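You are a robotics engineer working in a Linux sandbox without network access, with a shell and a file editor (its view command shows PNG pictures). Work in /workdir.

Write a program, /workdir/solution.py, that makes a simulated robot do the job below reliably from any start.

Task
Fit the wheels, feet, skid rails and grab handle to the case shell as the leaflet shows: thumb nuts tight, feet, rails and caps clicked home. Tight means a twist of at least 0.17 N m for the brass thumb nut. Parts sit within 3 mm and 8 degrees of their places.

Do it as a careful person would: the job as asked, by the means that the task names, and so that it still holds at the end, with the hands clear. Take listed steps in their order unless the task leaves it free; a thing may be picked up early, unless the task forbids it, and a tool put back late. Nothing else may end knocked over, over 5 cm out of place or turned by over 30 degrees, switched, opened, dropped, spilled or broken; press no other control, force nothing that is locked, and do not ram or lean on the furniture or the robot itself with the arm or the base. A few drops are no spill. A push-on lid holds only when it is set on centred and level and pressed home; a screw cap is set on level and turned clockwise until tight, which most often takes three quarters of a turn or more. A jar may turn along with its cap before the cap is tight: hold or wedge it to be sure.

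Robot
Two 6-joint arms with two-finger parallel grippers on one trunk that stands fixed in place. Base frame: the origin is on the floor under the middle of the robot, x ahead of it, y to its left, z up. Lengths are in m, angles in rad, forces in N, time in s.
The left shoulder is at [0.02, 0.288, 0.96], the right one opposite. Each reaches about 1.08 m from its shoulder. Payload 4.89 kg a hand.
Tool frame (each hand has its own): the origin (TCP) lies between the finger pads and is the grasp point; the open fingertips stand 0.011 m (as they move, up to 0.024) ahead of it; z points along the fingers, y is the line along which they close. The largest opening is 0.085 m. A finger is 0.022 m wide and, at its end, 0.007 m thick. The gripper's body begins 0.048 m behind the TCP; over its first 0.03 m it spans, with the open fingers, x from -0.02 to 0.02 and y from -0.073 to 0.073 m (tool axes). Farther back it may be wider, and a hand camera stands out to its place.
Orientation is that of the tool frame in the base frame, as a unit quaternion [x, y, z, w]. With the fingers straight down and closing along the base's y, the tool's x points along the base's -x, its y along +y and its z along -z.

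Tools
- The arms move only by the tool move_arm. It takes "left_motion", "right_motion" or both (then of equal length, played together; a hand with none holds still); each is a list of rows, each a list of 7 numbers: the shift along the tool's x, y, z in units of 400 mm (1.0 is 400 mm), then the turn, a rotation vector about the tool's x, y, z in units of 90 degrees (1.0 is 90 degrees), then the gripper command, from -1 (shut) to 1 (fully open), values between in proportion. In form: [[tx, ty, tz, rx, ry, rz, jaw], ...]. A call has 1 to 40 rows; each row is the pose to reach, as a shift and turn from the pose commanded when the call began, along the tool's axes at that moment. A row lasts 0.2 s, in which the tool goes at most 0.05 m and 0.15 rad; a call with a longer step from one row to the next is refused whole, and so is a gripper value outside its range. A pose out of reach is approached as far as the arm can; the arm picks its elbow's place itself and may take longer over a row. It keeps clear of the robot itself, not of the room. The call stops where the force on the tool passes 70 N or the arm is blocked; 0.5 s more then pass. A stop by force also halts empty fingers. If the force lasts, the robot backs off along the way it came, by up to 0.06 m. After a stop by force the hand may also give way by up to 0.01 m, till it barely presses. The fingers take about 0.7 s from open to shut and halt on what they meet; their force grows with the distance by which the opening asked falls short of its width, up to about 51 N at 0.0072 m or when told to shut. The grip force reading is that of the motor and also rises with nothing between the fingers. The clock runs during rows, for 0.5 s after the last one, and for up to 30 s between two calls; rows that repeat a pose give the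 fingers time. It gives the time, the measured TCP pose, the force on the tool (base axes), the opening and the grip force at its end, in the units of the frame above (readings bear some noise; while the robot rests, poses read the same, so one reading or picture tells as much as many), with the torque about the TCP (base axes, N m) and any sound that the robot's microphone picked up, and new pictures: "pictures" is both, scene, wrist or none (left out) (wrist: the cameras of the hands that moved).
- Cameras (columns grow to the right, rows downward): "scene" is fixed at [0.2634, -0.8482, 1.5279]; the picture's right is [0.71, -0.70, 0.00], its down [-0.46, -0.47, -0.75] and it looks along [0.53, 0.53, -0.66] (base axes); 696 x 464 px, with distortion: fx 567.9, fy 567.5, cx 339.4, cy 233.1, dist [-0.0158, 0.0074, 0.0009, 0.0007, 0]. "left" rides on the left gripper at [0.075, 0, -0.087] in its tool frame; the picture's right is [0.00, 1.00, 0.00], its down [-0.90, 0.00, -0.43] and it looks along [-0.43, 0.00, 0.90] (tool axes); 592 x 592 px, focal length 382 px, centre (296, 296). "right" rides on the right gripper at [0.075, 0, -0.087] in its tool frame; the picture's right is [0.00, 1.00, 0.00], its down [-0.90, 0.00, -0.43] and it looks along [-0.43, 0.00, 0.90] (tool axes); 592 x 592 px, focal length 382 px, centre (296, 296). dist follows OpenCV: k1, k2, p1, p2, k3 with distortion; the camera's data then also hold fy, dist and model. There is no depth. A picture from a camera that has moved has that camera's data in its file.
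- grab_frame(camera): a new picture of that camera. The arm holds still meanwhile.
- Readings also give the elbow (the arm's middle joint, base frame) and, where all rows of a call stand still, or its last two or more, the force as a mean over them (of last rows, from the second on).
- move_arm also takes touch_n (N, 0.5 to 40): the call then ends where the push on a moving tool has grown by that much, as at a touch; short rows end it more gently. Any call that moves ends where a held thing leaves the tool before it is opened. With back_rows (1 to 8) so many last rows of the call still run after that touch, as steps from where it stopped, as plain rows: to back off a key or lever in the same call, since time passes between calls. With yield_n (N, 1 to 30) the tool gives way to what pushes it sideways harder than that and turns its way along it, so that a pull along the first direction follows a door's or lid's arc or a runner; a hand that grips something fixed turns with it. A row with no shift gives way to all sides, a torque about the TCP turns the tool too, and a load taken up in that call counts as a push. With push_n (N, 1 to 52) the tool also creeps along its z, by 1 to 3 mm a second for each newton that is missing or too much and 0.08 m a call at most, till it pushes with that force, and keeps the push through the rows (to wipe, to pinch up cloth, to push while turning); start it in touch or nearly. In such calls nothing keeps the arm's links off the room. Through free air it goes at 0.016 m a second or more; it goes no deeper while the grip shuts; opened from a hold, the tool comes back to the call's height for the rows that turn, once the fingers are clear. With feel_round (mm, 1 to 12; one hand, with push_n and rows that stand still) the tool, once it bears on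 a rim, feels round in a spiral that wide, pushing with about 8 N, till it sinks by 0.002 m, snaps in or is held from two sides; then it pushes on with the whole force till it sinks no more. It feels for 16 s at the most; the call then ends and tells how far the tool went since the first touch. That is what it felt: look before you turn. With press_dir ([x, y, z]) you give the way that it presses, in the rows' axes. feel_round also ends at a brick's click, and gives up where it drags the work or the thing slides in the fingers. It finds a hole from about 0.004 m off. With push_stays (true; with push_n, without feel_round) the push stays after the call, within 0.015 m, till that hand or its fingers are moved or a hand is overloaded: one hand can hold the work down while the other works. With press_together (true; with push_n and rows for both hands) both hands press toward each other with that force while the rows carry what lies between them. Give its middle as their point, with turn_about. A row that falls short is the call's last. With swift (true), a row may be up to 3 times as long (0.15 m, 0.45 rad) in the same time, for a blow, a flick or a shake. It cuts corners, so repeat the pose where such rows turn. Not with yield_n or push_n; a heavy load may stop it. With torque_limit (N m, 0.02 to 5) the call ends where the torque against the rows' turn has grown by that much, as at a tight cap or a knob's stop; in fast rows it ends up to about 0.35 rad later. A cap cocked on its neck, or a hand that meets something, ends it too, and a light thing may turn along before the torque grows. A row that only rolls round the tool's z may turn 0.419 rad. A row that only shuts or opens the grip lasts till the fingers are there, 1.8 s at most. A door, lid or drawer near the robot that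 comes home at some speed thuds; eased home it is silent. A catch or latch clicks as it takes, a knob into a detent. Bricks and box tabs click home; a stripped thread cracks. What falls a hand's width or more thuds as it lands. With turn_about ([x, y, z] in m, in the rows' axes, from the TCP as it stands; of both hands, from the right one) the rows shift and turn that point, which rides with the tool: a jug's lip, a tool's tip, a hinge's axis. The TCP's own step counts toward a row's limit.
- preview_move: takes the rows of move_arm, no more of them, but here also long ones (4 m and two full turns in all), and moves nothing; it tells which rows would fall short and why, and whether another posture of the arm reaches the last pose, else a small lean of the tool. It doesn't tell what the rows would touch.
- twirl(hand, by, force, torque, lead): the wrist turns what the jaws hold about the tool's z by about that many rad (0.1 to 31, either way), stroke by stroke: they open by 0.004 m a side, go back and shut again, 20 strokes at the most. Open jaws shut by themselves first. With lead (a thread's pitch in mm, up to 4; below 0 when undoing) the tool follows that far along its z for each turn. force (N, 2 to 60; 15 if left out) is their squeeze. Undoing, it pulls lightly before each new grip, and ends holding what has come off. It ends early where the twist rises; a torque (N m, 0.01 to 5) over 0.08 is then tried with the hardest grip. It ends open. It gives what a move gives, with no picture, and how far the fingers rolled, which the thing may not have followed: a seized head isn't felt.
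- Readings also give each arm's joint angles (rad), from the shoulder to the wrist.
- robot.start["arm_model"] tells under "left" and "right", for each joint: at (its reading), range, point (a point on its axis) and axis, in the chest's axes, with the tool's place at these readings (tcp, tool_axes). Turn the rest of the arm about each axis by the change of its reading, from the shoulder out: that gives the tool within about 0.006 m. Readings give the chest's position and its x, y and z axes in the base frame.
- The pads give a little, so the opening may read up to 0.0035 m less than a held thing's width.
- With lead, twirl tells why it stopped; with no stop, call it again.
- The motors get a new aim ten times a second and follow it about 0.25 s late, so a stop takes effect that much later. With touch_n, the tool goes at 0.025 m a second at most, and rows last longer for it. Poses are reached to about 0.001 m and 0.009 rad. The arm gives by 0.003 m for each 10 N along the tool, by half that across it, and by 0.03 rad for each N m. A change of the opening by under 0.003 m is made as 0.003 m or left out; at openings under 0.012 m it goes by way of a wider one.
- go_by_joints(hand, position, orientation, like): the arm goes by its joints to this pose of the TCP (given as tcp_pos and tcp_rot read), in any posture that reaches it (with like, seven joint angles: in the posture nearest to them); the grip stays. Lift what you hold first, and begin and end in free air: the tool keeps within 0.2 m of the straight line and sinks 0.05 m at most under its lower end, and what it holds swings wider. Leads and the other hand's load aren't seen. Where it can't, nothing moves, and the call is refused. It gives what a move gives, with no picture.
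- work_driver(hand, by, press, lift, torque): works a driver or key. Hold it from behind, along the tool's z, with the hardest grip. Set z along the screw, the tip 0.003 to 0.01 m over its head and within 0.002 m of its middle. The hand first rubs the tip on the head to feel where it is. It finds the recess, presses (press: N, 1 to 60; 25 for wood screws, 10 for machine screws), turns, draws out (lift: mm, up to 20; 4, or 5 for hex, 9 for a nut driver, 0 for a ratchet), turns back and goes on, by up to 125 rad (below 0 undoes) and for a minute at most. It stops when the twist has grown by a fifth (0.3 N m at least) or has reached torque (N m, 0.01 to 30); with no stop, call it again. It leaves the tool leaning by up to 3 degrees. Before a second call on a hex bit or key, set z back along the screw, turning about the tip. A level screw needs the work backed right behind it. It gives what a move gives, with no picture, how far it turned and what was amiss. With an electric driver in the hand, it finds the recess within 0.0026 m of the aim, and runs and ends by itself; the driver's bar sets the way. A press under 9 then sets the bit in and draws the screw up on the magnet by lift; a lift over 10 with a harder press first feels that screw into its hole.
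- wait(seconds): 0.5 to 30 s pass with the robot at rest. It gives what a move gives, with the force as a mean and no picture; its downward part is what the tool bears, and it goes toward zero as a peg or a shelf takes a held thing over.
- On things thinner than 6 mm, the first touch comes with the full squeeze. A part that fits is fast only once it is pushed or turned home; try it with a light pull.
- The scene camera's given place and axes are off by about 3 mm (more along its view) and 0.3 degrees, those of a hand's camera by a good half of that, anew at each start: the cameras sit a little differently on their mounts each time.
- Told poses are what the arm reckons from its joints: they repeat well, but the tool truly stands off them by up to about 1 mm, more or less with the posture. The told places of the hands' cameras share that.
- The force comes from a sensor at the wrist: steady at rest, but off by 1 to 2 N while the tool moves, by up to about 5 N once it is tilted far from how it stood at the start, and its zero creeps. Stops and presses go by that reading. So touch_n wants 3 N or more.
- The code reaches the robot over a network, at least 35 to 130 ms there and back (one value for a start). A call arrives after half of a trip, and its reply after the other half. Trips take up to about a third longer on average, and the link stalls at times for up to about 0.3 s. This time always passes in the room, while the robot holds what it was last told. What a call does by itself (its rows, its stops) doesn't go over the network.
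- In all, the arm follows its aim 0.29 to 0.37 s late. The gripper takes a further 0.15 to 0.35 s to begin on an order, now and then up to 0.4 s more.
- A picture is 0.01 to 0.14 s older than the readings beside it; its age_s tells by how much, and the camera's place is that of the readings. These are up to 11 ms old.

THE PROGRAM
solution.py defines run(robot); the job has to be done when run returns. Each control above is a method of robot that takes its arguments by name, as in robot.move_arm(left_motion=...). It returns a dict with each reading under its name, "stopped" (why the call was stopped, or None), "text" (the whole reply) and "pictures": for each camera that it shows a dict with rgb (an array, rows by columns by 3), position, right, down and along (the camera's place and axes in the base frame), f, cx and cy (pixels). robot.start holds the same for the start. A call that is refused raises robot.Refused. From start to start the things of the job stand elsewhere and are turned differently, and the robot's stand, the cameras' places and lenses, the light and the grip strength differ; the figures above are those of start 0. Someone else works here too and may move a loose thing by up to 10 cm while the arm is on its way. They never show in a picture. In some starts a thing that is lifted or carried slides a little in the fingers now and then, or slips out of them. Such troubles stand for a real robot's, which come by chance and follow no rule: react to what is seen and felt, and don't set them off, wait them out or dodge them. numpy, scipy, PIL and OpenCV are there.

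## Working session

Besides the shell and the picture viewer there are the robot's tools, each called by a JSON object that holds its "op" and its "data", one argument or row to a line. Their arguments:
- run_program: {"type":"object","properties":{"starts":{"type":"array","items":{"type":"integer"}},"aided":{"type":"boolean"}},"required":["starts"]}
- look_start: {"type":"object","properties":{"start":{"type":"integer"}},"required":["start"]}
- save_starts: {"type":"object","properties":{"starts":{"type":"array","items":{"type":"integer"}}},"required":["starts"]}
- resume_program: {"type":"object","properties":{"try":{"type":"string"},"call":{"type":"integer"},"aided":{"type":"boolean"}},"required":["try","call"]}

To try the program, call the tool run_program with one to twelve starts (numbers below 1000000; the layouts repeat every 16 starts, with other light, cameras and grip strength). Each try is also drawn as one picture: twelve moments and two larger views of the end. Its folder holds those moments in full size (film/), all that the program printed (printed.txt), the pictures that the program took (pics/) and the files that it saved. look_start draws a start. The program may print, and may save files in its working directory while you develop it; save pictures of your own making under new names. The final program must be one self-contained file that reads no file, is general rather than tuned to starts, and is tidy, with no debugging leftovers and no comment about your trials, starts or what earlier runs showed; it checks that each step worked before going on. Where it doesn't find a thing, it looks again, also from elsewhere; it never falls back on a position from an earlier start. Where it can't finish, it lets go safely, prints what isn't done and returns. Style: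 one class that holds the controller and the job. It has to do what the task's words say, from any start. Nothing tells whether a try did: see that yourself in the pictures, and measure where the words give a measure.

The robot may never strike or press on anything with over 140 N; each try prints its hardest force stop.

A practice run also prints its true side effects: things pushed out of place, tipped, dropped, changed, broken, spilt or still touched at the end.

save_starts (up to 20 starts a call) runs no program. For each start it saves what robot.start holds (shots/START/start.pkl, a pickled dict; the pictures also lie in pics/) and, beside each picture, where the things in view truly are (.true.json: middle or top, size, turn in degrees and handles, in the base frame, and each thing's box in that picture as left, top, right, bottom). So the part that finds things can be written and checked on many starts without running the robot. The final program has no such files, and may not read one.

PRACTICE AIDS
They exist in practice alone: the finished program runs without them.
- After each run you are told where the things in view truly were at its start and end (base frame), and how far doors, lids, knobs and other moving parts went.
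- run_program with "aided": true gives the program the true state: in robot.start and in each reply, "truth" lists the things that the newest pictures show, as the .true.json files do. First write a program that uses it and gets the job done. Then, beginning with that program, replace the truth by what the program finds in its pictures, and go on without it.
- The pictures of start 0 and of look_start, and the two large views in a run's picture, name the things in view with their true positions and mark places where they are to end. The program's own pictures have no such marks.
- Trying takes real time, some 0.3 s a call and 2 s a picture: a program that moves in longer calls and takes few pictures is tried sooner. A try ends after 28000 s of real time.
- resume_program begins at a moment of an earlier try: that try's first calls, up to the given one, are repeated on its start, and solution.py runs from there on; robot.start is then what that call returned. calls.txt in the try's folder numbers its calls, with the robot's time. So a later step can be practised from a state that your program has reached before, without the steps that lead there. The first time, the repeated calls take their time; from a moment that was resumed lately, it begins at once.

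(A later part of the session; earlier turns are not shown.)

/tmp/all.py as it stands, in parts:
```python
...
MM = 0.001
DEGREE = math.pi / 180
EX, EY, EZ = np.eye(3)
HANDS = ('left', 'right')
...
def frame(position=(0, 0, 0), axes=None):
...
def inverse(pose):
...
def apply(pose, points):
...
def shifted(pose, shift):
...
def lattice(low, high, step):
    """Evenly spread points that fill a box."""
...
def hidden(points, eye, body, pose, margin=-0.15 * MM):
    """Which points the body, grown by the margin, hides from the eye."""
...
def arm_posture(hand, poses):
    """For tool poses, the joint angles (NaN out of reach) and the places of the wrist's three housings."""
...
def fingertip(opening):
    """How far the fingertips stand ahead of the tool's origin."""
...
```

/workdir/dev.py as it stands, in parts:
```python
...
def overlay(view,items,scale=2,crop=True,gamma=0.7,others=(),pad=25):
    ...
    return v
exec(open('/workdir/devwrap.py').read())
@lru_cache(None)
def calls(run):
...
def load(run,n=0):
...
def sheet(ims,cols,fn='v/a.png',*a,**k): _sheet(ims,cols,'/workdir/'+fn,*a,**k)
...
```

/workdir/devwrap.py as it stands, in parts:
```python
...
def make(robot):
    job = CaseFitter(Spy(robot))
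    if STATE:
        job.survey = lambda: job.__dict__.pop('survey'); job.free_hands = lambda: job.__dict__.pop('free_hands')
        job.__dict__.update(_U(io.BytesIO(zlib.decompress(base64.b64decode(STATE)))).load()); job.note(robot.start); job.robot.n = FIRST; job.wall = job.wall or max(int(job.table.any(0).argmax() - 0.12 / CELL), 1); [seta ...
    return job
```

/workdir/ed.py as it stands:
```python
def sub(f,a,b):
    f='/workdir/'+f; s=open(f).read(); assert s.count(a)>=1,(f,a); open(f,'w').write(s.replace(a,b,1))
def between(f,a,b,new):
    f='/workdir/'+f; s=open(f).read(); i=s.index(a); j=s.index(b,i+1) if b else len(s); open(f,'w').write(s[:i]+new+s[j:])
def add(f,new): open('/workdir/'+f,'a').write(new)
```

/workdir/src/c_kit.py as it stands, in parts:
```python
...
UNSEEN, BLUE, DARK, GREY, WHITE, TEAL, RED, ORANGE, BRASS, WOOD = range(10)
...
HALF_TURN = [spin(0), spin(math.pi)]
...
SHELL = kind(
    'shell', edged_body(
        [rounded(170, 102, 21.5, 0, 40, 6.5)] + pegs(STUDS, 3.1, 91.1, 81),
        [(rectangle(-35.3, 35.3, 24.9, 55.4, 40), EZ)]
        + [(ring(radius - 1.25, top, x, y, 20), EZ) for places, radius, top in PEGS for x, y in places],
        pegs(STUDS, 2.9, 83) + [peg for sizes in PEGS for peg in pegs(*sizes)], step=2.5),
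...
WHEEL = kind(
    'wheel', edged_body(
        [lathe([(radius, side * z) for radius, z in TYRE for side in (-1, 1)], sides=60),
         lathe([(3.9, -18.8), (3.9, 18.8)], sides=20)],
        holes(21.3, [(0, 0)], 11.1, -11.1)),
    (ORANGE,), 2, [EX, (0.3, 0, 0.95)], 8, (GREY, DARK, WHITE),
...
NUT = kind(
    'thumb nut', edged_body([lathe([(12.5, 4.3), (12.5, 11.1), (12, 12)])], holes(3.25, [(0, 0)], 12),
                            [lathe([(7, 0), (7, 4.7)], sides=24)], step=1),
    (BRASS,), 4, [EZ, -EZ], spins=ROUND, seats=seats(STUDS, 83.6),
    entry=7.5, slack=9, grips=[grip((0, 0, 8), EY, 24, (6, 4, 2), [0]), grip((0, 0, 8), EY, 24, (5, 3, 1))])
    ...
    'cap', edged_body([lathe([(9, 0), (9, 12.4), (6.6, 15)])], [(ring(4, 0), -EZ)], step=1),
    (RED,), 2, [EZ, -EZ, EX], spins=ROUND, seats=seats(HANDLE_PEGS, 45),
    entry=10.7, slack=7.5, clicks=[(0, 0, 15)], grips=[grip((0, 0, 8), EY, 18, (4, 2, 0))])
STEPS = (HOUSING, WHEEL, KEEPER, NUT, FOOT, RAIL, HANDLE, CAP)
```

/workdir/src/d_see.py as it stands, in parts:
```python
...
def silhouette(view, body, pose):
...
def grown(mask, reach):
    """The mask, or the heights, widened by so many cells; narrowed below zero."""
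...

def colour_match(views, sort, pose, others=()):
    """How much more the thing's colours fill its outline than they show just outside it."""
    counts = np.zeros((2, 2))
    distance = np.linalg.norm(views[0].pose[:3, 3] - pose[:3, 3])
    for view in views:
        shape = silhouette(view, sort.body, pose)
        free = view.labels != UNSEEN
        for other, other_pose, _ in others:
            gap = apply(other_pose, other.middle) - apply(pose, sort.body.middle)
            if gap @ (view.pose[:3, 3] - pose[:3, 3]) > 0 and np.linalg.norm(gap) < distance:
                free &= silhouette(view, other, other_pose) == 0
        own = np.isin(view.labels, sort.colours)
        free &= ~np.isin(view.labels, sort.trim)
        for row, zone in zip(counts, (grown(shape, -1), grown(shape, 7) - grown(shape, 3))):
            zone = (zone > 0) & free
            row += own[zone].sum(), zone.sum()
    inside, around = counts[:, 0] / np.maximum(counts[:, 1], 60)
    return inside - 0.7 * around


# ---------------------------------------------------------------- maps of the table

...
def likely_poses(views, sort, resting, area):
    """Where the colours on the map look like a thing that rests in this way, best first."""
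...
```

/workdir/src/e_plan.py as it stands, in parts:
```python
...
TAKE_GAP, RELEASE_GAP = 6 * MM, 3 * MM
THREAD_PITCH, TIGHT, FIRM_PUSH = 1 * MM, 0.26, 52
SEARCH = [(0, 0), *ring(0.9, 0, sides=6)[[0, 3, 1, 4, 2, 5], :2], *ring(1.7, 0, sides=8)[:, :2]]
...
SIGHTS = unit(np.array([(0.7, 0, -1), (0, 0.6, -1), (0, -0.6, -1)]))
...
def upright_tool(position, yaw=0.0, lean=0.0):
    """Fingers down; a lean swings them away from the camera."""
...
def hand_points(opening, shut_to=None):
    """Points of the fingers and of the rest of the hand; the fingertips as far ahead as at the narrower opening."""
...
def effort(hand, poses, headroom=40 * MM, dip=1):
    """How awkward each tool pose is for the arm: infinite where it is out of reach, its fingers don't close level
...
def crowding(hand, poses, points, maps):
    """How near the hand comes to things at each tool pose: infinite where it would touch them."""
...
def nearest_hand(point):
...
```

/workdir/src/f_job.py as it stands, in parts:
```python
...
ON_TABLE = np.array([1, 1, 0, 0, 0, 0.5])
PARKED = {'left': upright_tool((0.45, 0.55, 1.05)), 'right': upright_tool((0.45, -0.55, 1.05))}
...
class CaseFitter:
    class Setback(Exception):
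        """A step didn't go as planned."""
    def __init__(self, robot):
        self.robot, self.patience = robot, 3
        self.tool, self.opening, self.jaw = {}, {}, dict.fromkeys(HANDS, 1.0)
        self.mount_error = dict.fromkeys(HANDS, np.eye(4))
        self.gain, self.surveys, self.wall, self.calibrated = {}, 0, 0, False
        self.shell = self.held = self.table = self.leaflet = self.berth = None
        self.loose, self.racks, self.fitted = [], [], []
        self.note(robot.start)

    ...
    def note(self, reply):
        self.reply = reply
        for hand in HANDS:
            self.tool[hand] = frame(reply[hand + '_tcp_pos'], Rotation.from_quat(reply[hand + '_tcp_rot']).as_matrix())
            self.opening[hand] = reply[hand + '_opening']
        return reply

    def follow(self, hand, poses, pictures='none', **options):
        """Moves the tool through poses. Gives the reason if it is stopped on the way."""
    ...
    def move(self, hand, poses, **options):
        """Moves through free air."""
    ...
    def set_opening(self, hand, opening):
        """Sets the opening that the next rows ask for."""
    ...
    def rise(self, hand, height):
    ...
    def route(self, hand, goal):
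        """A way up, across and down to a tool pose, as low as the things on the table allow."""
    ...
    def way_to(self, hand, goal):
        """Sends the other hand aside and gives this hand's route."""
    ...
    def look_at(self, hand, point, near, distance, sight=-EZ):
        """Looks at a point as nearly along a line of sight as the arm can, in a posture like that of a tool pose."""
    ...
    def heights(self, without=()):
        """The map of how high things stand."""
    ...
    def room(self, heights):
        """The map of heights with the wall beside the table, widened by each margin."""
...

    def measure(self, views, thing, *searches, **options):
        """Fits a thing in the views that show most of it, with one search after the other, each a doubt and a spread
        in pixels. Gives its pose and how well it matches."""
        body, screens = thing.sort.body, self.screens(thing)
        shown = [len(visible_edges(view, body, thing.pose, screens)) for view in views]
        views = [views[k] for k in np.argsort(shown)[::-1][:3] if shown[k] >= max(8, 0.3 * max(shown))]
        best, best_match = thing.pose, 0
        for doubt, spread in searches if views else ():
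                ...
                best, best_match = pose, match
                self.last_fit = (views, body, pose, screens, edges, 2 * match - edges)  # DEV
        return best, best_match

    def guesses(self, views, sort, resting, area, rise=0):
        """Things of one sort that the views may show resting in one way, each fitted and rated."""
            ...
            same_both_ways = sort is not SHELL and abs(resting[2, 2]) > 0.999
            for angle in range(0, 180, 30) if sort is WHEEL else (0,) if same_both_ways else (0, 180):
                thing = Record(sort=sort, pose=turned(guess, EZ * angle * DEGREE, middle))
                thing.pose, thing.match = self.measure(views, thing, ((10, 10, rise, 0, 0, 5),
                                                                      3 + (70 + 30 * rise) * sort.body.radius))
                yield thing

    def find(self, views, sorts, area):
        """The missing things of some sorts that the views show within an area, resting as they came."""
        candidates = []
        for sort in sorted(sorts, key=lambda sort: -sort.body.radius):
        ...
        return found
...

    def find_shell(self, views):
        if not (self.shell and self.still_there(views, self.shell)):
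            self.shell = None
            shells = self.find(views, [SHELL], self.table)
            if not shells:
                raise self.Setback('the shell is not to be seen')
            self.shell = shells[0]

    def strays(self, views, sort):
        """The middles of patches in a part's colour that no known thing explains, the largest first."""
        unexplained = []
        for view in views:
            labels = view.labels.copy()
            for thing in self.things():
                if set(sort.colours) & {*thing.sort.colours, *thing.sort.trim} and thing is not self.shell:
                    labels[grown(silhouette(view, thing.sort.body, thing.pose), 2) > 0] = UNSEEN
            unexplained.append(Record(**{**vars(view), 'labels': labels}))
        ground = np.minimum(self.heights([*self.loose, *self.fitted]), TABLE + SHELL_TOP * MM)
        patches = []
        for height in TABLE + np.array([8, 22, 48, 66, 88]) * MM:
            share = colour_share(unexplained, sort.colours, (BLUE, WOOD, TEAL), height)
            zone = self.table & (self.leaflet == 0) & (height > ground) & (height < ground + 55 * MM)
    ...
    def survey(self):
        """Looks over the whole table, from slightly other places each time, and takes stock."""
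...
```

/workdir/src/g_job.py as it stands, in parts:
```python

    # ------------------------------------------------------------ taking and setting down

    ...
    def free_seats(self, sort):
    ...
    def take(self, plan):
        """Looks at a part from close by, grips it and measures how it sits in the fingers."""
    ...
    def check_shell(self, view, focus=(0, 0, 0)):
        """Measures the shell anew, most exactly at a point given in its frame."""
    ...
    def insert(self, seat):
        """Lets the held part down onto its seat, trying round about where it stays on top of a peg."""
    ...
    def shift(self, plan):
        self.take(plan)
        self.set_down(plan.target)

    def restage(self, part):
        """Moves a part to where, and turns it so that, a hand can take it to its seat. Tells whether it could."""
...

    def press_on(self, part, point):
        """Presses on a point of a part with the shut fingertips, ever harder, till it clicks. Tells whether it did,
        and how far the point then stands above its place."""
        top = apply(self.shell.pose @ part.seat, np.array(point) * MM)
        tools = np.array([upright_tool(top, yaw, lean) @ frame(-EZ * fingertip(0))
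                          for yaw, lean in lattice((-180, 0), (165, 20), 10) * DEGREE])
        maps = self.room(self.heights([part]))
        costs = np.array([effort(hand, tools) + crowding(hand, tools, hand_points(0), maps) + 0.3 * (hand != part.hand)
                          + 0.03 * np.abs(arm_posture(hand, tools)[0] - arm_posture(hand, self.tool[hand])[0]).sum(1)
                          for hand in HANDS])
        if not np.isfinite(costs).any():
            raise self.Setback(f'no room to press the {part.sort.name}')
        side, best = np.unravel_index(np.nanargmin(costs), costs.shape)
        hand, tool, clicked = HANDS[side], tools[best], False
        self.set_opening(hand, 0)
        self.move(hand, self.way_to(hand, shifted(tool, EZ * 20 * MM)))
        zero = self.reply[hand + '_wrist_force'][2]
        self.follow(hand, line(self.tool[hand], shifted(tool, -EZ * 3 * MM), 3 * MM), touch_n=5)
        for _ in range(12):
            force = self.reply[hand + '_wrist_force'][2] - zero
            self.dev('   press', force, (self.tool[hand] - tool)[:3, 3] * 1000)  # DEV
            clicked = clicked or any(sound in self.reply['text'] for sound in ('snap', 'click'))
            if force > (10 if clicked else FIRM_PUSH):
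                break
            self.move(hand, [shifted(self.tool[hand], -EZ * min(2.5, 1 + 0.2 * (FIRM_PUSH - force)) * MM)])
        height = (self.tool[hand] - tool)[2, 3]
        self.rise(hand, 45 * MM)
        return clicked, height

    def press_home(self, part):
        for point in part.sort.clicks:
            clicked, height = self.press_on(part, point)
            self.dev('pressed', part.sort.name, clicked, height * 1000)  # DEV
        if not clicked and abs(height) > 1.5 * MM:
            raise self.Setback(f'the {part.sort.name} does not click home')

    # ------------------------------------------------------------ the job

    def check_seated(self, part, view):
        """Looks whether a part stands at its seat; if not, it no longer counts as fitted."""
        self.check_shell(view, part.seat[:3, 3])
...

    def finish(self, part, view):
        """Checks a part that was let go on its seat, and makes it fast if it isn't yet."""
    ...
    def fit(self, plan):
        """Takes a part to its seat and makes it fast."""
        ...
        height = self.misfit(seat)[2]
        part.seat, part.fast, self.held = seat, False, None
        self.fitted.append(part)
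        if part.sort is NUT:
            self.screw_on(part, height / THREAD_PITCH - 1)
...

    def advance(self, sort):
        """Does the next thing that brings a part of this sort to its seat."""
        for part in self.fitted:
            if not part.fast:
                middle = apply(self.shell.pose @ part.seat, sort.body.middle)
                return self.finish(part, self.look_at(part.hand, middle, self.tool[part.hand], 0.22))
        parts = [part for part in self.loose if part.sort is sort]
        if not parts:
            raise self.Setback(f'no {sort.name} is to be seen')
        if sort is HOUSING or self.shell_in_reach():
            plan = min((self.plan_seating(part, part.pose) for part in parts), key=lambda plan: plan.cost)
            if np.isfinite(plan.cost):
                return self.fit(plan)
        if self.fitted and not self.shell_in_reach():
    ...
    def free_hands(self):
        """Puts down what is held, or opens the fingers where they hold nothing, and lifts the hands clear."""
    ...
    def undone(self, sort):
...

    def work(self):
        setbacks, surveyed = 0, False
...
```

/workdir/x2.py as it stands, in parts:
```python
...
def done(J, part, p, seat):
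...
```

View /workdir/v/a.png

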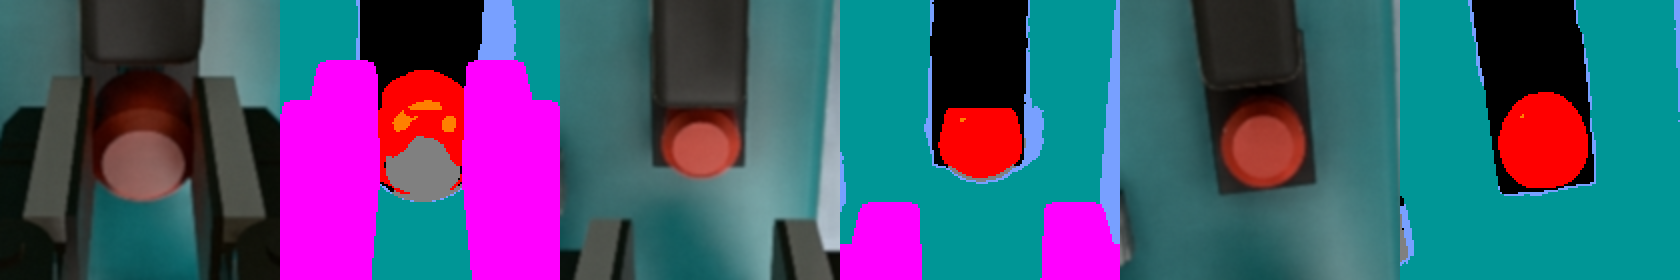

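```bash
cd /workdir && cat > t.py <<'E'
from ed import *
between('src/d_see.py','def colour_match','# ------','''def colour_match(views, sort, pose, others=()):
    """How much more the thing's colours fill its outline than they show just outside it."""
    counts, level = np.zeros((2, 2)), apply(pose, sort.body.middle)[2]
    for view in views:
        shape, eye = silhouette(view, sort.body, pose), view.pose[:3, 3]
        for row, zone in zip(counts, (grown(shape, -1), grown(shape, 7) - grown(shape, 3))):
            pixels = np.argwhere(zone)
            stride = 1 + len(pixels) // 500
            pixels = pixels[::stride]
            labels = view.labels[tuple(pixels.T)]
            rays = np.c_[(pixels[:, ::-1] - view.centre) / view.f, np.ones(len(pixels))] @ view.pose[:3, :3].T
            points = eye + rays * (level - eye[2]) / np.minimum(rays[:, 2:], -0.05)
            keep = ~np.isin(labels, (UNSEEN, *sort.trim))
            for other in others:
                keep[keep] = ~hidden(points[keep], eye, *other)
            row += stride * np.isin(labels[keep], sort.colours).sum(), stride * keep.sum()
    inside, around = counts[:, 0] / np.maximum(counts[:, 1], 60)
    return inside - 0.7 * around


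''')
sub('src/c_kit.py',"(RED,), 2, [EZ, -EZ, EX], spins","(RED,), 2, [EZ, -EZ, EX], trim=(GREY, ORANGE), spins")
sub('src/e_plan.py',"1 * MM, 0.26, 52","1 * MM, 0.26, 56")
sub('src/f_job.py',"self.gain, self.surveys, self.wall, self.calibrated = {}, 0, 0, False","self.gain, self.surveys, self.clicks, self.wall, self.calibrated = {}, 0, 0, 0, False")
sub('src/f_job.py',"""        self.reply = reply
""","""        self.reply = reply
        self.clicks += any(line.startswith('heard') and ('snap' in line or 'click' in line)
                           for line in reply['text'].splitlines())
""".replace('line.st','text.st').replace('in line','in text').replace('for line','for text'))
between('src/f_job.py','    def find_shell','    def strays','''    def find_shell(self, views):
        """Finds the shell; later on, wherever it may have been moved to with what is fitted to it."""
        if self.shell is None:
            shells = self.find(views, [SHELL], self.table)
            if not shells:
                raise self.Setback('the shell is not to be seen')
            self.shell, = shells
            return
        shell, last, fits = self.shell, self.shell.pose, []
        for start in [last, *likely_poses(views, SHELL, SHELL.comes, self.table)]:
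            shell.pose = start @ HALF_TURN[int(start[:3, 0] @ last[:3, 0] < 0)]
            for search in (10 * ON_TABLE, 16), (2 * ON_TABLE, 5):
                shell.pose, match = self.measure(views, shell, search)
            fits.append((shell.pose, match))
        self.dev('shell fits', [(round(m, 2), ((p - last)[:2, 3] * 1000).round(1)) for p, m in fits])  # DEV
        shell.pose, shell.match = max(fits, key=lambda fit: fit[1])
        if shell.match < 0.6:
            shell.pose = last
            raise self.Setback('the shell is not to be seen')

''')
between('src/g_job.py','    def press_on','    # ------------------------------------------------------------ the job','''    def press_on(self, part, point):
        """Presses straight down on a point of a part with the shut fingertips, ever harder, till it clicks. Gives how
        far the point then stands above its place."""
        top = apply(self.shell.pose @ part.seat, np.array(point) * MM)
        yaws, leans = lattice((-180, 0), (170, 20), 10).T * DEGREE
        tools = np.array([upright_tool(top, yaw, lean) @ frame((10 * MM * (lean > 0), 0, -fingertip(0)))
                          for yaw, lean in zip(yaws, leans)])
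        maps = self.room(self.heights([part]))
        costs = np.array([effort(hand, tools) + crowding(hand, tools, hand_points(0), maps) + 6 * leans
                          + 0.03 * np.abs(arm_posture(hand, tools)[0] - arm_posture(hand, self.tool[hand])[0]).sum(1)
                          + 0.3 * (hand != part.hand) for hand in HANDS])
        if not np.isfinite(costs).any():
            raise self.Setback(f'no room to press the {part.sort.name}')
        side, best = np.unravel_index(np.nanargmin(costs), costs.shape)
        hand, tool = HANDS[side], tools[best]
        self.set_opening(hand, 0)
        self.move(hand, self.way_to(hand, shifted(tool, EZ * 20 * MM)))
        zero = np.array(self.reply[hand + '_wrist_force'])
        self.follow(hand, line(self.tool[hand], shifted(tool, -EZ * 3 * MM), 3 * MM), touch_n=5)
        for _ in range(20):
            force = self.reply[hand + '_wrist_force'] - zero
            self.dev('   press', force, (self.tool[hand] - tool)[:3, 3] * 1000, self.clicks > part.clicks)  # DEV
            if force[2] > (10 if self.clicks > part.clicks else FIRM_PUSH):
                break
            step = np.r_[0.1 * force[:2], -min(2.5, 1 + 0.2 * (FIRM_PUSH - force[2]))] * MM
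            self.move(hand, [shifted(self.tool[hand], step)])
        height = (self.tool[hand] - tool)[2, 3]
        self.rise(hand, 45 * MM)
        return height

    def press_home(self, part):
        for point in 2 * part.sort.clicks:
            height = self.press_on(part, point)
            self.dev('pressed', part.sort.name, self.clicks > part.clicks, height * 1000)  # DEV
            if self.clicks > part.clicks:
                return
        if abs(height) > 1.5 * MM:
            raise self.Setback(f'the {part.sort.name} does not click home')
        print(f'The {part.sort.name} was pressed fully down, but no click was heard.')

''')
between('src/g_job.py','    def check_seated','    def finish','''    def at_seat(self, sort, pose, seat):
        """Whether a part in this pose stands at a seat, made fast or not."""
        have, want = apply(inverse(self.shell.pose) @ pose, sort.body.vertices), apply(seat, sort.body.vertices)
        error = np.maximum(np.abs(have.min(0) - want.min(0)), np.abs(have.max(0) - want.max(0)))
        return error[:2].max() < 4 * MM and error[2] < max(sort.slack, 5) * MM

    def check_seated(self, part, view):
        """Looks whether a part stands at its seat, in doubt from more sides; if not, it no longer counts as fitted."""
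        self.check_shell(view, part.seat[:3, 3])
        views, middle = [view], apply(self.shell.pose @ part.seat, part.sort.body.middle)
        for sight in (None, *SIGHTS[1:]):
            if sight is not None:
                views.append(self.look_at(part.hand, middle, self.tool[part.hand], 0.17 + part.sort.body.radius, sight))
            pose, match = self.measure(views, part, ((1, 1, 1, 1, 1, 1), 5), ((1, 1, 6, 2, 2, 1), 20))
            self.dev_fit('fitted', part, pose, match)  # DEV
            if match > 0.5 and self.at_seat(part.sort, pose, part.seat):
                return
        self.fitted = [other for other in self.fitted if other is not part]
        raise self.Setback(f'the {part.sort.name} is not at its seat')

    def count_in(self, part, seat):
        """From here on the part is one with the shell."""
        part.seat, part.fast, self.held = seat, False, None
        self.loose = [other for other in self.loose if other is not part]
        self.fitted.append(part)

''')
sub('src/g_job.py',"""        part.seat, part.fast, self.held = seat, False, None
        self.fitted.append(part)
        if part.sort is NUT""","""        self.count_in(part, seat)
        if part.sort is NUT""")
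sub('src/g_job.py',"""        self.take(plan)
        self.insert(seat)
""","""        self.take(plan)
        part.clicks = self.clicks
        self.insert(seat)
""")
between('src/g_job.py','    def advance','        if not parts:','''    def advance(self, sort):
        """Does the next thing that brings a part of this sort to its seat."""
        parts = [part for part in self.loose if part.sort is sort]
        for part in parts:
            for seat in self.free_seats(sort):
                if self.at_seat(sort, part.pose, seat):
                    part.hand, part.width, part.clicks = nearest_hand(part.pose[:3, 3]), sort.grips[0].width, self.clicks
                    self.count_in(part, seat)
        for part in self.fitted:
            if not part.fast:
                middle = apply(self.shell.pose @ part.seat, sort.body.middle)
                return self.finish(part, self.look_at(part.hand, middle, self.tool[part.hand], 0.22))
''')
between('src/g_job.py','    def work',None,'''    def withdraw(self):
        """Leaves the hands empty and clear of the work, as far as that can be done."""
        for _ in range(3):
            try:
                self.free_hands()
                for hand in HANDS:
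                    self.move(hand, self.route(hand, PARKED[hand]))
                return
            except (self.Setback, self.robot.Refused) as setback:
                print(f'Setback: {setback}')

    def work(self):
        """Does the leaflet's steps in their order. After a setback it frees the hands and takes stock anew."""
        setbacks, surveyed = 0, False
        for sort in STEPS:
            while self.undone(sort) and setbacks < self.patience:
                try:
                    if surveyed:
                        self.advance(sort)
                    else:
                        self.free_hands()
                        self.survey()
                        surveyed = True
                        self.dev_save('survey')  # DEV
                except (self.Setback, self.robot.Refused) as setback:
                    print(f'Setback: {setback}')
                    setbacks, surveyed = setbacks + 1, False
        self.withdraw()
        left = [f'{self.undone(sort)} x {sort.name}' for sort in STEPS if self.undone(sort)]
        print('Not fitted: ' + ', '.join(left) if left else 'All parts are fitted.')
''')
sub('src/f_job.py','robot, 3','robot, 6')
sub('devwrap.py',"[setattr(p, 'fast', True) for p in job.fitted if not hasattr(p, 'fast')]","[setattr(p, 'fast', True) for p in job.fitted if not hasattr(p, 'fast')]; job.__dict__.setdefault('clicks', 0)")
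E
python t.py && grep -n "clicks +=" -A2 src/f_job.py && cat > t.py <<'E'
from dev import *
for R in ('014_start19','006_start16','006_start17','006_start18','009_start3'):
    J=load(R); J.search=lambda v:None
    t=time.process_time()
    try: J.survey()
    except BaseException as e: print(R,repr(e))
    print(R,time.process_time()-t)
    print([(c.sort.name,round(c.match,2),(c.pose[:2,3]*1000).round()) for c in getattr(J,'candidates',[]) if c.sort is WHEEL])
E
python t.py 2>&1 | cut -c1-1500
```

```text
29:        self.clicks += any(text.startswith('heard') and ('snap' in text or 'click' in text)
30-                           for text in reply['text'].splitlines())
31-        for hand in HANDS:
[12 51s] mount [-1.48  0.77 -0.02  0.14 -0.51  2.42 -0.91  0.09 -0.4  -0.46  1.66 -1.42] per view [0.19 0.18 0.17 0.51 0.59 0.52]
[12 51s] missing [('wheel', 2)]
    shell        0.87 up  1.00 [ 806.2 -114.   785.6] -86.7
    wheel rack   0.00 up  1.00 [ 874.1 -395.9  746. ] 88.7
    keeper rack  0.00 up  1.00 [893.4 172.6 748.5] 89.3
    foot         0.92 up -0.06 [ 975.3 -200.   754.1] -106.4
    cap          0.89 up  1.00 [ 753.4 -325.4  747.5] 0.4
    thumb nut    0.85 up  1.00 [ 782.1 -566.5  746. ] 0.1
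    thumb nut    0.83 up  1.00 [ 709.9 -344.6  746. ] 0.9
    foot         0.79 up -0.06 [1029.8 -542.3  754.1] -52.7
    thumb nut    0.83 up  1.00 [ 652.3 -374.3  746. ] 0.3
    handle       0.77 up  1.00 [ 752.2 -441.7  756.7] 135.1
    cap          0.89 up  1.00 [ 652.6 -315.   747.5] 0.6
    rail         0.86 up  1.00 [950.8 335.9 747.8] 63.6
    rail         0.84 up  1.00 [734.8 348.2 747.9] 32.6
    keeper       0.85 up  1.00 [893.7 217.3 759.4] 89.4
    keeper       0.82 up  1.00 [892.8 127.3 759.4] 89.4
    housing      0.83 up  1.00 [723.  142.  759.3] 94.2
    housing      0.85 up  1.00 [712.4 222.2 759.3] 77.9
    thumb nut    0.72 up  1.00 [ 718.2 -546.7  746. ] -1.4
014_start19 13.139633265
[('wheel', np.float64(0.48), array([ 868., -352.])), ('wheel', np.float64(0.48), array([ 868., -352.])), ('wheel', np.float64(0.42), array([ 868., -353.])), ('wheel', np.float64(0.36), array([ 868., -351.])), ('wheel', np.float64(0.34), array([ 867., -353.])), ('wheel', np.float64(0.38), array([ 868., -351.])), ('wheel', np.float64(0.5), array([ 867., -440.])), ('wheel', np.float64(0.39), array([ 865., -441.])), ('wheel', np.float64(0.34), array([ 866., -440.])), ('wheel', np.float64(0.36), array([ 866., -440.])), ('wheel', np.float64(0.41), array([ 866., -440.])), ('wheel', np.float64(0.55), array([ 867., -439.])), ('wheel', np.float64(0.31), array([ 890., -346.])), ('wheel', np.float64(0.3), array([ 891., -347.])), ('wheel', np.float64(0.32), array([ 890., -345.])), ('wheel', np.float64(0.33), array([ 890., -346.])), ('wheel', np.float64(0.35), array([ 889., -347.])), ('wheel', np.float64(0.35), array([ 890., -347.])), ('wheel', np.float64(0.32), array([ 887., -434.])), ('wheel', np.float64(0.29), array([ 888., -433.])), ('wheel', np.float64(0.33), array([ 887., -433.])),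 ('wheel', np.float64(0.39), array([ 887., -435.])), ('wheel', np.float64(0.36), array([ 887., -436.])), ('wheel', np.float64(0.29), array([ 888., -433.]))]
Traceback (most recent call last):
  File "/workdir/t.py", line 3, in <module>
    J=load(R); J.search=lambda v:None
  File "/workdir/dev.py", line 61, in load
    J=CaseFitter(Replay(run,n))
                 ~~~~~~^^^^^^^
  File "/workdir/dev.py", line 51, in __init__
    s.run=run; s.c=calls(run); s.n=first; s.start=s.c[first][2] if first in s.c else s.c[0][2]; s.t=0
                   ~~~~~^^^^^
  File "/workdir/dev.py", line 31, in calls
    with open(f'/workdir/runs/{run}/calls.pkl','rb') as f:
         ~~~~^^^^^^^^^^^^^^^^^^^^^^^^^^^^^^^^^^^^^^^
FileNotFoundError: [Errno 2] No such file or directory: '/workdir/runs/006_start16/calls.pkl'
```

```bash
cd /workdir && cat > t.py <<'E'
from dev import *
R='014_start19'
J=load(R); J.search=lambda v:setattr(J,'views',v)
J.survey()
for s in J.candidates:
    if s.sort is WHEEL: print(round(s.match,2),(apply(s.pose,WHEEL.body.middle)*1000).round(),round(math.degrees(math.atan2(s.pose[1,2],s.pose[0,2]))))
best=sorted([c for c in J.candidates if c.sort is WHEEL],key=lambda c:-c.match)[:2]
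ims=[overlay(v,[(WHEEL.body,c.pose) for c in best],2) for v in J.views[1:6]]
sheet(ims,5)
E
python t.py 2>&1 | tail -25; grep -i wheel runs/014_start19/printed.txt | head
```

```text
    thumb nut    0.72 up  1.00 [ 718.2 -546.7  746. ] -1.4
0.48 [ 868. -352.  780.] -112
0.48 [ 868. -352.  780.] -87
0.42 [ 868. -353.  780.] -55
0.36 [ 868. -351.  780.] -28
0.34 [ 867. -353.  780.] 6
0.38 [ 868. -351.  780.] 37
0.5 [ 867. -440.  780.] -74
0.39 [ 865. -441.  780.] -40
0.34 [ 866. -440.  780.] -13
0.36 [ 866. -440.  780.] 18
0.41 [ 866. -440.  780.] 49
0.55 [ 867. -439.  780.] 80
0.31 [ 890. -346.  780.] -177
0.3 [ 891. -347.  780.] -150
0.32 [ 890. -345.  780.] -118
0.33 [ 890. -346.  780.] -90
0.35 [ 889. -347.  780.] -60
0.35 [ 890. -347.  780.] -32
0.32 [ 887. -434.  780.] 179
0.29 [ 888. -433.  780.] -149
0.33 [ 887. -433.  780.] -119
0.39 [ 887. -435.  780.] -91
0.36 [ 887. -436.  780.] -61
0.29 [ 888. -433.  780.] -29
[12 51s] missing [('wheel', 2)]
[16 81s] identify wheel [ 0.87 -0.44  0.79] [0.01] [(np.float64(0.82), [1.0, -0.0, 0.0]), (np.float64(0.82), [1.0, 0.06, -0.0]), (np.float64(0.55), [1.0, 0.01, -0.06]), (np.float64(0.44), [0.39, -0.11, 0.91]), (np.float64(0.43), [0.4, 0.05, 0.92]), (np.float64(0.36), [0.3, -0.03, 0.95])]
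[20 104s] identify wheel [ 0.88 -0.35  0.79] [0.01] [(np.float64(0.82), [1.0, -0.0, 0.0]), (np.float64(0.82), [1.0, 0.09, 0.0]), (np.float64(0.6), [1.0, -0.03, -0.04]), (np.float64(0.41), [0.35, 0.02, 0.94]), (np.float64(0.41), [0.34, 0.21, 0.92]), (np.float64(0.38), [0.24, 0.11, 0.96])]
    wheel rack   0.00 up  1.00 [ 874.1 -395.9  746. ] 88.7
    wheel        0.82 up  0.00 [ 874.3 -439.8  779.8] 98.5
    wheel        0.82 up  0.00 [ 876.9 -349.8  779.7] 94.9
[57 225s] plan wheel right 0.1 lean 0.0
[58 230s] seen wheel e0.90 c0.99 [ 0.2 -0.1  0. ] [-0.    0.   -0.16] 
[61 237s] gripped wheel e0.86 c0.99 [-0.4  -0.61  1.07] [ 0.26  0.05 -0.15] open 22.1
[62 241s] in hand wheel e0.83 c0.99 [-0.06 -0.14 -7.97] [-0.28  2.25 -0.08] open 22.1
```

View /workdir/v/a.png

```text
read_image /workdir/v/a.png failed: ret.returncode=1, ret.stderr=b'convert: the picture is 5920x1184 pixels; each side may be at most 4096\n'
```

```bash
cd /workdir && cat > t.py <<'E'
from ed import *
sub('src/f_job.py',"""                thing.pose, thing.match = self.measure(views, thing, ((10, 10, rise, 0, 0, 5),
                                                                      3 + (70 + 30 * rise) * sort.body.radius))
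""","""                spread = 3 + (70 + 30 * rise) * sort.body.radius
                thing.pose, thing.match = self.measure(views, thing, ((10, 10, rise, 0, 0, 5), spread),
                                                       ((10, 10, rise, 0, 0, 10), spread + 10), enough=0.75)
""")
sub('src/f_job.py',"def measure(self, views, thing, *searches, **options):","def measure(self, views, thing, *searches, enough=1, **options):")
sub('src/f_job.py',"""2 * match - edges)  # DEV
""","""2 * match - edges)  # DEV
            if match > enough:
                break
""")
sub('src/f_job.py',"range(0, 180, 30) if sort is WHEEL","range(0, 180, 45) if sort is WHEEL")
E
python t.py; cat > t.py <<'E'
from dev import *
import io,contextlib
for R in sorted(os.listdir('/workdir/runs')):
    if not os.path.exists(f'/workdir/runs/{R}/calls.pkl') or 12 not in calls(R): continue
    J=load(R); J.search=lambda v:None; J.dev_things=lambda:None
    t=time.process_time()
    try: J.survey()
    except BaseException as e: print(R,repr(e)); continue
    print(R,time.process_time()-t,[(p.sort.name[:4],round(float(p.match),2)) for p in J.loose])
E
python t.py 2>&1 | cut -c1-600
```

```text
[12 49s] mount [ 1.04 -0.91  1.18  4.29  0.74 -1.61 -1.47 -0.42 -2.01 -0.09  0.71  2.37] per view [0.11 0.17 0.16 0.5  0.27 0.54]
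[12 49s] missing [('foot', 1)]
008_start3 19.01238763 [('cap', 0.9), ('whee', 0.84), ('thum', 0.85), ('whee', 0.83), ('thum', 0.83), ('cap', 0.91), ('foot', 0.83), ('keep', 0.85), ('thum', 0.85), ('keep', 0.85), ('hous', 0.85), ('hand', 0.77), ('hous', 0.82), ('rail', 0.84), ('thum', 0.79), ('rail', 0.8)]
[12 49s] mount [ 1.35 -1.55  0.9   2.42 -0.77 -1.53 -1.38 -0.54 -2.03 -0.23  0.66  2.11] per view [0.07 0.13 0.2  0.55 0.37 0.38]
[12 49s] missing []
009_start3 20.579661252 [('cap', 0.92), ('whee', 0.85), ('thum', 0.85), ('whee', 0.82), ('foot', 0.83), ('cap', 0.86), ('foot', 0.83), ('thum', 0.84), ('hous', 0.82), ('keep', 0.77), ('hand', 0.77), ('keep', 0.8), ('thum', 0.83), ('hous', 0.81), ('thum', 0.81), ('rail', 0.84), ('rail', 0.81)]
[12 50s] mount [-1.52  0.55 -0.11  0.01 -0.28  2.82 -1.05  0.2  -0.48 -0.04  1.87 -1.17] per view [0.2  0.17 0.16 0.54 0.59 0.46]
[12 50s] missing []
010_start19 18.357778347999997 [('foot', 0.92), ('cap', 0.9), ('thum', 0.84), ('rail', 0.85), ('whee', 0.81), ('thum', 0.82), ('rail', 0.83), ('foot', 0.8), ('cap', 0.89), ('thum', 0.83), ('hand', 0.77), ('whee', 0.81), ('hous', 0.85), ('keep', 0.84), ('keep', 0.81), ('hous', 0.83), ('thum', 0.73)]
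[12 51s] mount [-1.45  0.83 -0.05  0.25 -0.5   2.43 -0.97  0.17 -0.4  -0.27  1.83 -1.47] per view [0.19 0.19 0.19 0.56 0.61 0.53]
[12 51s] missing []
014_start19 19.328786120999993 [('foot', 0.92), ('cap', 0.89), ('rail', 0.84), ('thum', 0.84), ('rail', 0.86), ('thum', 0.83), ('foot', 0.79), ('cap', 0.9), ('thum', 0.82), ('hand', 0.77), ('whee', 0.82), ('keep', 0.84), ('keep', 0.81), ('hous', 0.83), ('hous', 0.85), ('thum', 0.72), ('whee', 0.76)]
```

```bash
cd /workdir && cat > x5.py <<'E'
def run(robot):
    J = make(robot); J.patience = 2
    real = J.undone
    J.undone = lambda sort: real(sort) if sort is NUT else 0
    J.work()
E
python build.py x5.py runs/014_start19/state_110.z
```

```text
1703 lines
```

{"op": "resume_program", "data": {
  "try": "014_start19",
  "call": 110
}}

```text
start 19: the program ran to its end; ended at 948 s after 212 calls; force stops 0; side effects: none; picture: runs/021_start19/film.png
truly, at the start (base frame, m): teal case shell middle [0.807, -0.113, 0.785], turned -87.0 degrees; black wheel housing middle [0.723, 0.142, 0.759], turned -86.0 degrees; orange case wheel middle [0.878, -0.349, 0.78], turned 178.0 degrees; grey axle keeper middle [0.894, 0.218, 0.759], turned -90.0 degrees; black wheel housing middle [0.713, 0.222, 0.759], turned -102.0 degrees; orange case wheel middle [0.875, -0.439, 0.78], turned 178.0 degrees; grey axle keeper middle [0.893, 0.128, 0.759], turned -90.0 degrees; black grab handle middle [0.753, -0.44, 0.757], turned 135.0 degrees; black case foot middle [0.976, -0.199, 0.754], turned -106.0 degrees; grey skid rail middle [0.95, 0.337, 0.748], turned -116.0 degrees; red handle cap middle [0.654, -0.314, 0.747], turned 74.0 degrees; black case foot middle [1.03, -0.54, 0.754], turned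 -53.0 degrees; grey skid rail middle [0.734, 0.349, 0.748], turned 33.0 degrees; red handle cap middle [0.754, -0.324, 0.747], turned -115.0 degrees; brass thumb nut middle [0.783, -0.565, 0.746], turned -18.0 degrees; brass thumb nut middle [0.719, -0.545, 0.746], turned -30.0 degrees
truly, at the end (base frame, m): teal case shell middle [0.729, -0.114, 0.785], turned -98.0 degrees; black wheel housing middle [0.737, -0.252, 0.799], turned -98.0 degrees; orange case wheel middle [0.737, -0.251, 0.814], turned 172.0 degrees; grey axle keeper middle [0.776, 0.015, 0.821], turned -98.0 degrees; black wheel housing middle [0.776, 0.015, 0.799], turned -98.0 degrees; orange case wheel middle [0.776, 0.015, 0.814], turned 172.0 degrees; grey axle keeper middle [0.737, -0.252, 0.821], turned -98.0 degrees; black grab handle middle [0.753, -0.44, 0.757], turned 135.0 degrees; black case foot middle [0.976, -0.199, 0.754], turned -106.0 degrees; grey skid rail middle [0.95, 0.337, 0.748], turned -116.0 degrees; red handle cap middle [0.654, -0.314, 0.747], turned 74.0 degrees; black case foot middle [1.03, -0.54, 0.754], turned -53.0 degrees; grey skid rail middle [0.734, 0.349, 0.748], turned 33.0 degrees; red handle cap middle [0.754, -0.324, 0.747], turned -115.0 degrees; brass thumb nut middle [0.724, 0.023, 0.83], turned 4.0 degrees; brass thumb nut middle [0.827, 0.008, 0.83], turned 0.0 degrees
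 the commanded pose is now the measured one
[259 776s] stroke 6.018 4.984 stopped in row 18 (right hand): the torque grew by the amoun [-1.0, 0.0, 1.9] [-0.11, -0.08, -0.12] 24.1
[263 783s]    twist 0.17 0.01
[264 784s]    twist 0.26 0.01
[265 785s]    twist 0.32 0.01
[268 789s] shell shell e0.85 c0.99 [-1.18  0.2   0.  ] [0.   0.   0.37] 
[268 789s]    6dof [ 0.07 -0.09 -0.  ] 0.322
[268 789s] fitted thumb nut e0.82 c0.90 [ 0.53 -0.06  1.24] [ 0.03 -0.87  0.03] 
[268 789s] ===== thumb nut
[268 789s] plan thumb nut right 0.2 lean 0.0
[271 805s] seen thumb nut e0.74 c0.87 [0.15 0.83 0.  ] [-0.   -0.    0.01] 
[274 811s] gripped thumb nut e0.93 c0.96 [-0.82 -1.01  0.4 ] [-0.01 -0.07  0.06] open 24.1
[275 817s] in hand thumb nut e0.94 c0.90 [-0.3   0.15 -0.42] [-0.05  0.31 -0.01] open 24.1
[275 817s] shell shell e0.89 c0.99 [ 0.34 -0.22 -0.  ] [ 0.  0. -0.] 
[275 817s]    6dof [ 0.17 -0.06  0.  ] -0.021
[277 822s] in hand thumb nut e0.91 c0.91 [ 0.03 -0.02  0.12] [ 0.1  -0.02 -0.01] open 24.1
[277 822s] shell shell e0.95 c0.99 [-0.1  -0.03  0.  ] [ 0.   -0.   -0.02] 
[277 822s]    6dof [ 0.    0.09 -0.  ] 0.287
[279 824s] off [-0.43 -0.23  8.8 ]
[280 826s] down thumb nut stopped in row 4 TOUCH [0.13 0.03 5.6 ]
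[282 831s] stroke 0.625 4.597 None [1.5, 1.5, -2.0] [-0.2, 0.12, 0.02] 24.9
[285 840s] stroke 1.25 4.597 None [-0.7, 0.1, 0.2] [-0.06, -0.09, 0.04] 24.9
[288 848s] stroke 1.876 4.597 None [-5.4, -1.9, 0.9] [-0.03, -0.1, 0.04] 24.1
[291 857s] stroke 2.501 4.597 None [-0.8, -0.8, 0.5] [-0.04, -0.08, 0.03] 24.1
[294 866s] stroke 3.128 4.597 None [-3.7, 0.6, -0.1] [-0.03, -0.09, 0.03] 24.9
[297 874s] stroke 3.754 4.597 None [-0.4, 0.0, 0.4] [-0.03, -0.08, 0.05] 24.9
[300 883s] stroke 4.38 4.597 None [-3.4, 2.0, 0.6] [0.03, -0.07, 0.04] 24.1
[303 896s] stroke 5.005 4.597 None [-3.7, -3.9, 0.6] [-0.01, -0.11, 0.03] 24.1
[306 910s] stroke 5.631 4.597 None [-0.7, -0.1, 0.2] [-0.04, -0.09, 0.05] 24.9
  [309] move_arm: stopped in row 27 (right hand): the torque grew by the amount asked; the commanded pose is now the measured one
[309 921s] stroke 6.073 4.597 stopped in row 27 (right hand): the torque grew by the amoun [-0.9, 0.1, 0.6] [0.09, -0.04, -0.16] 24.9
[313 928s]    twist 0.27 0.03
[314 929s]    twist 0.32 0.03
[317 933s] shell shell e0.80 c0.97 [-1.54  0.46  0.  ] [0.   0.   0.17] 
[317 933s]    6dof [ 0.26 -0.1  -0.  ] 0.357
[317 933s] fitted thumb nut e0.78 c0.94 [ 0.93 -0.3   0.22] [-0.11 -0.36 -0.01] 
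[317 933s] ===== thumb nut
All parts are fitted.
```

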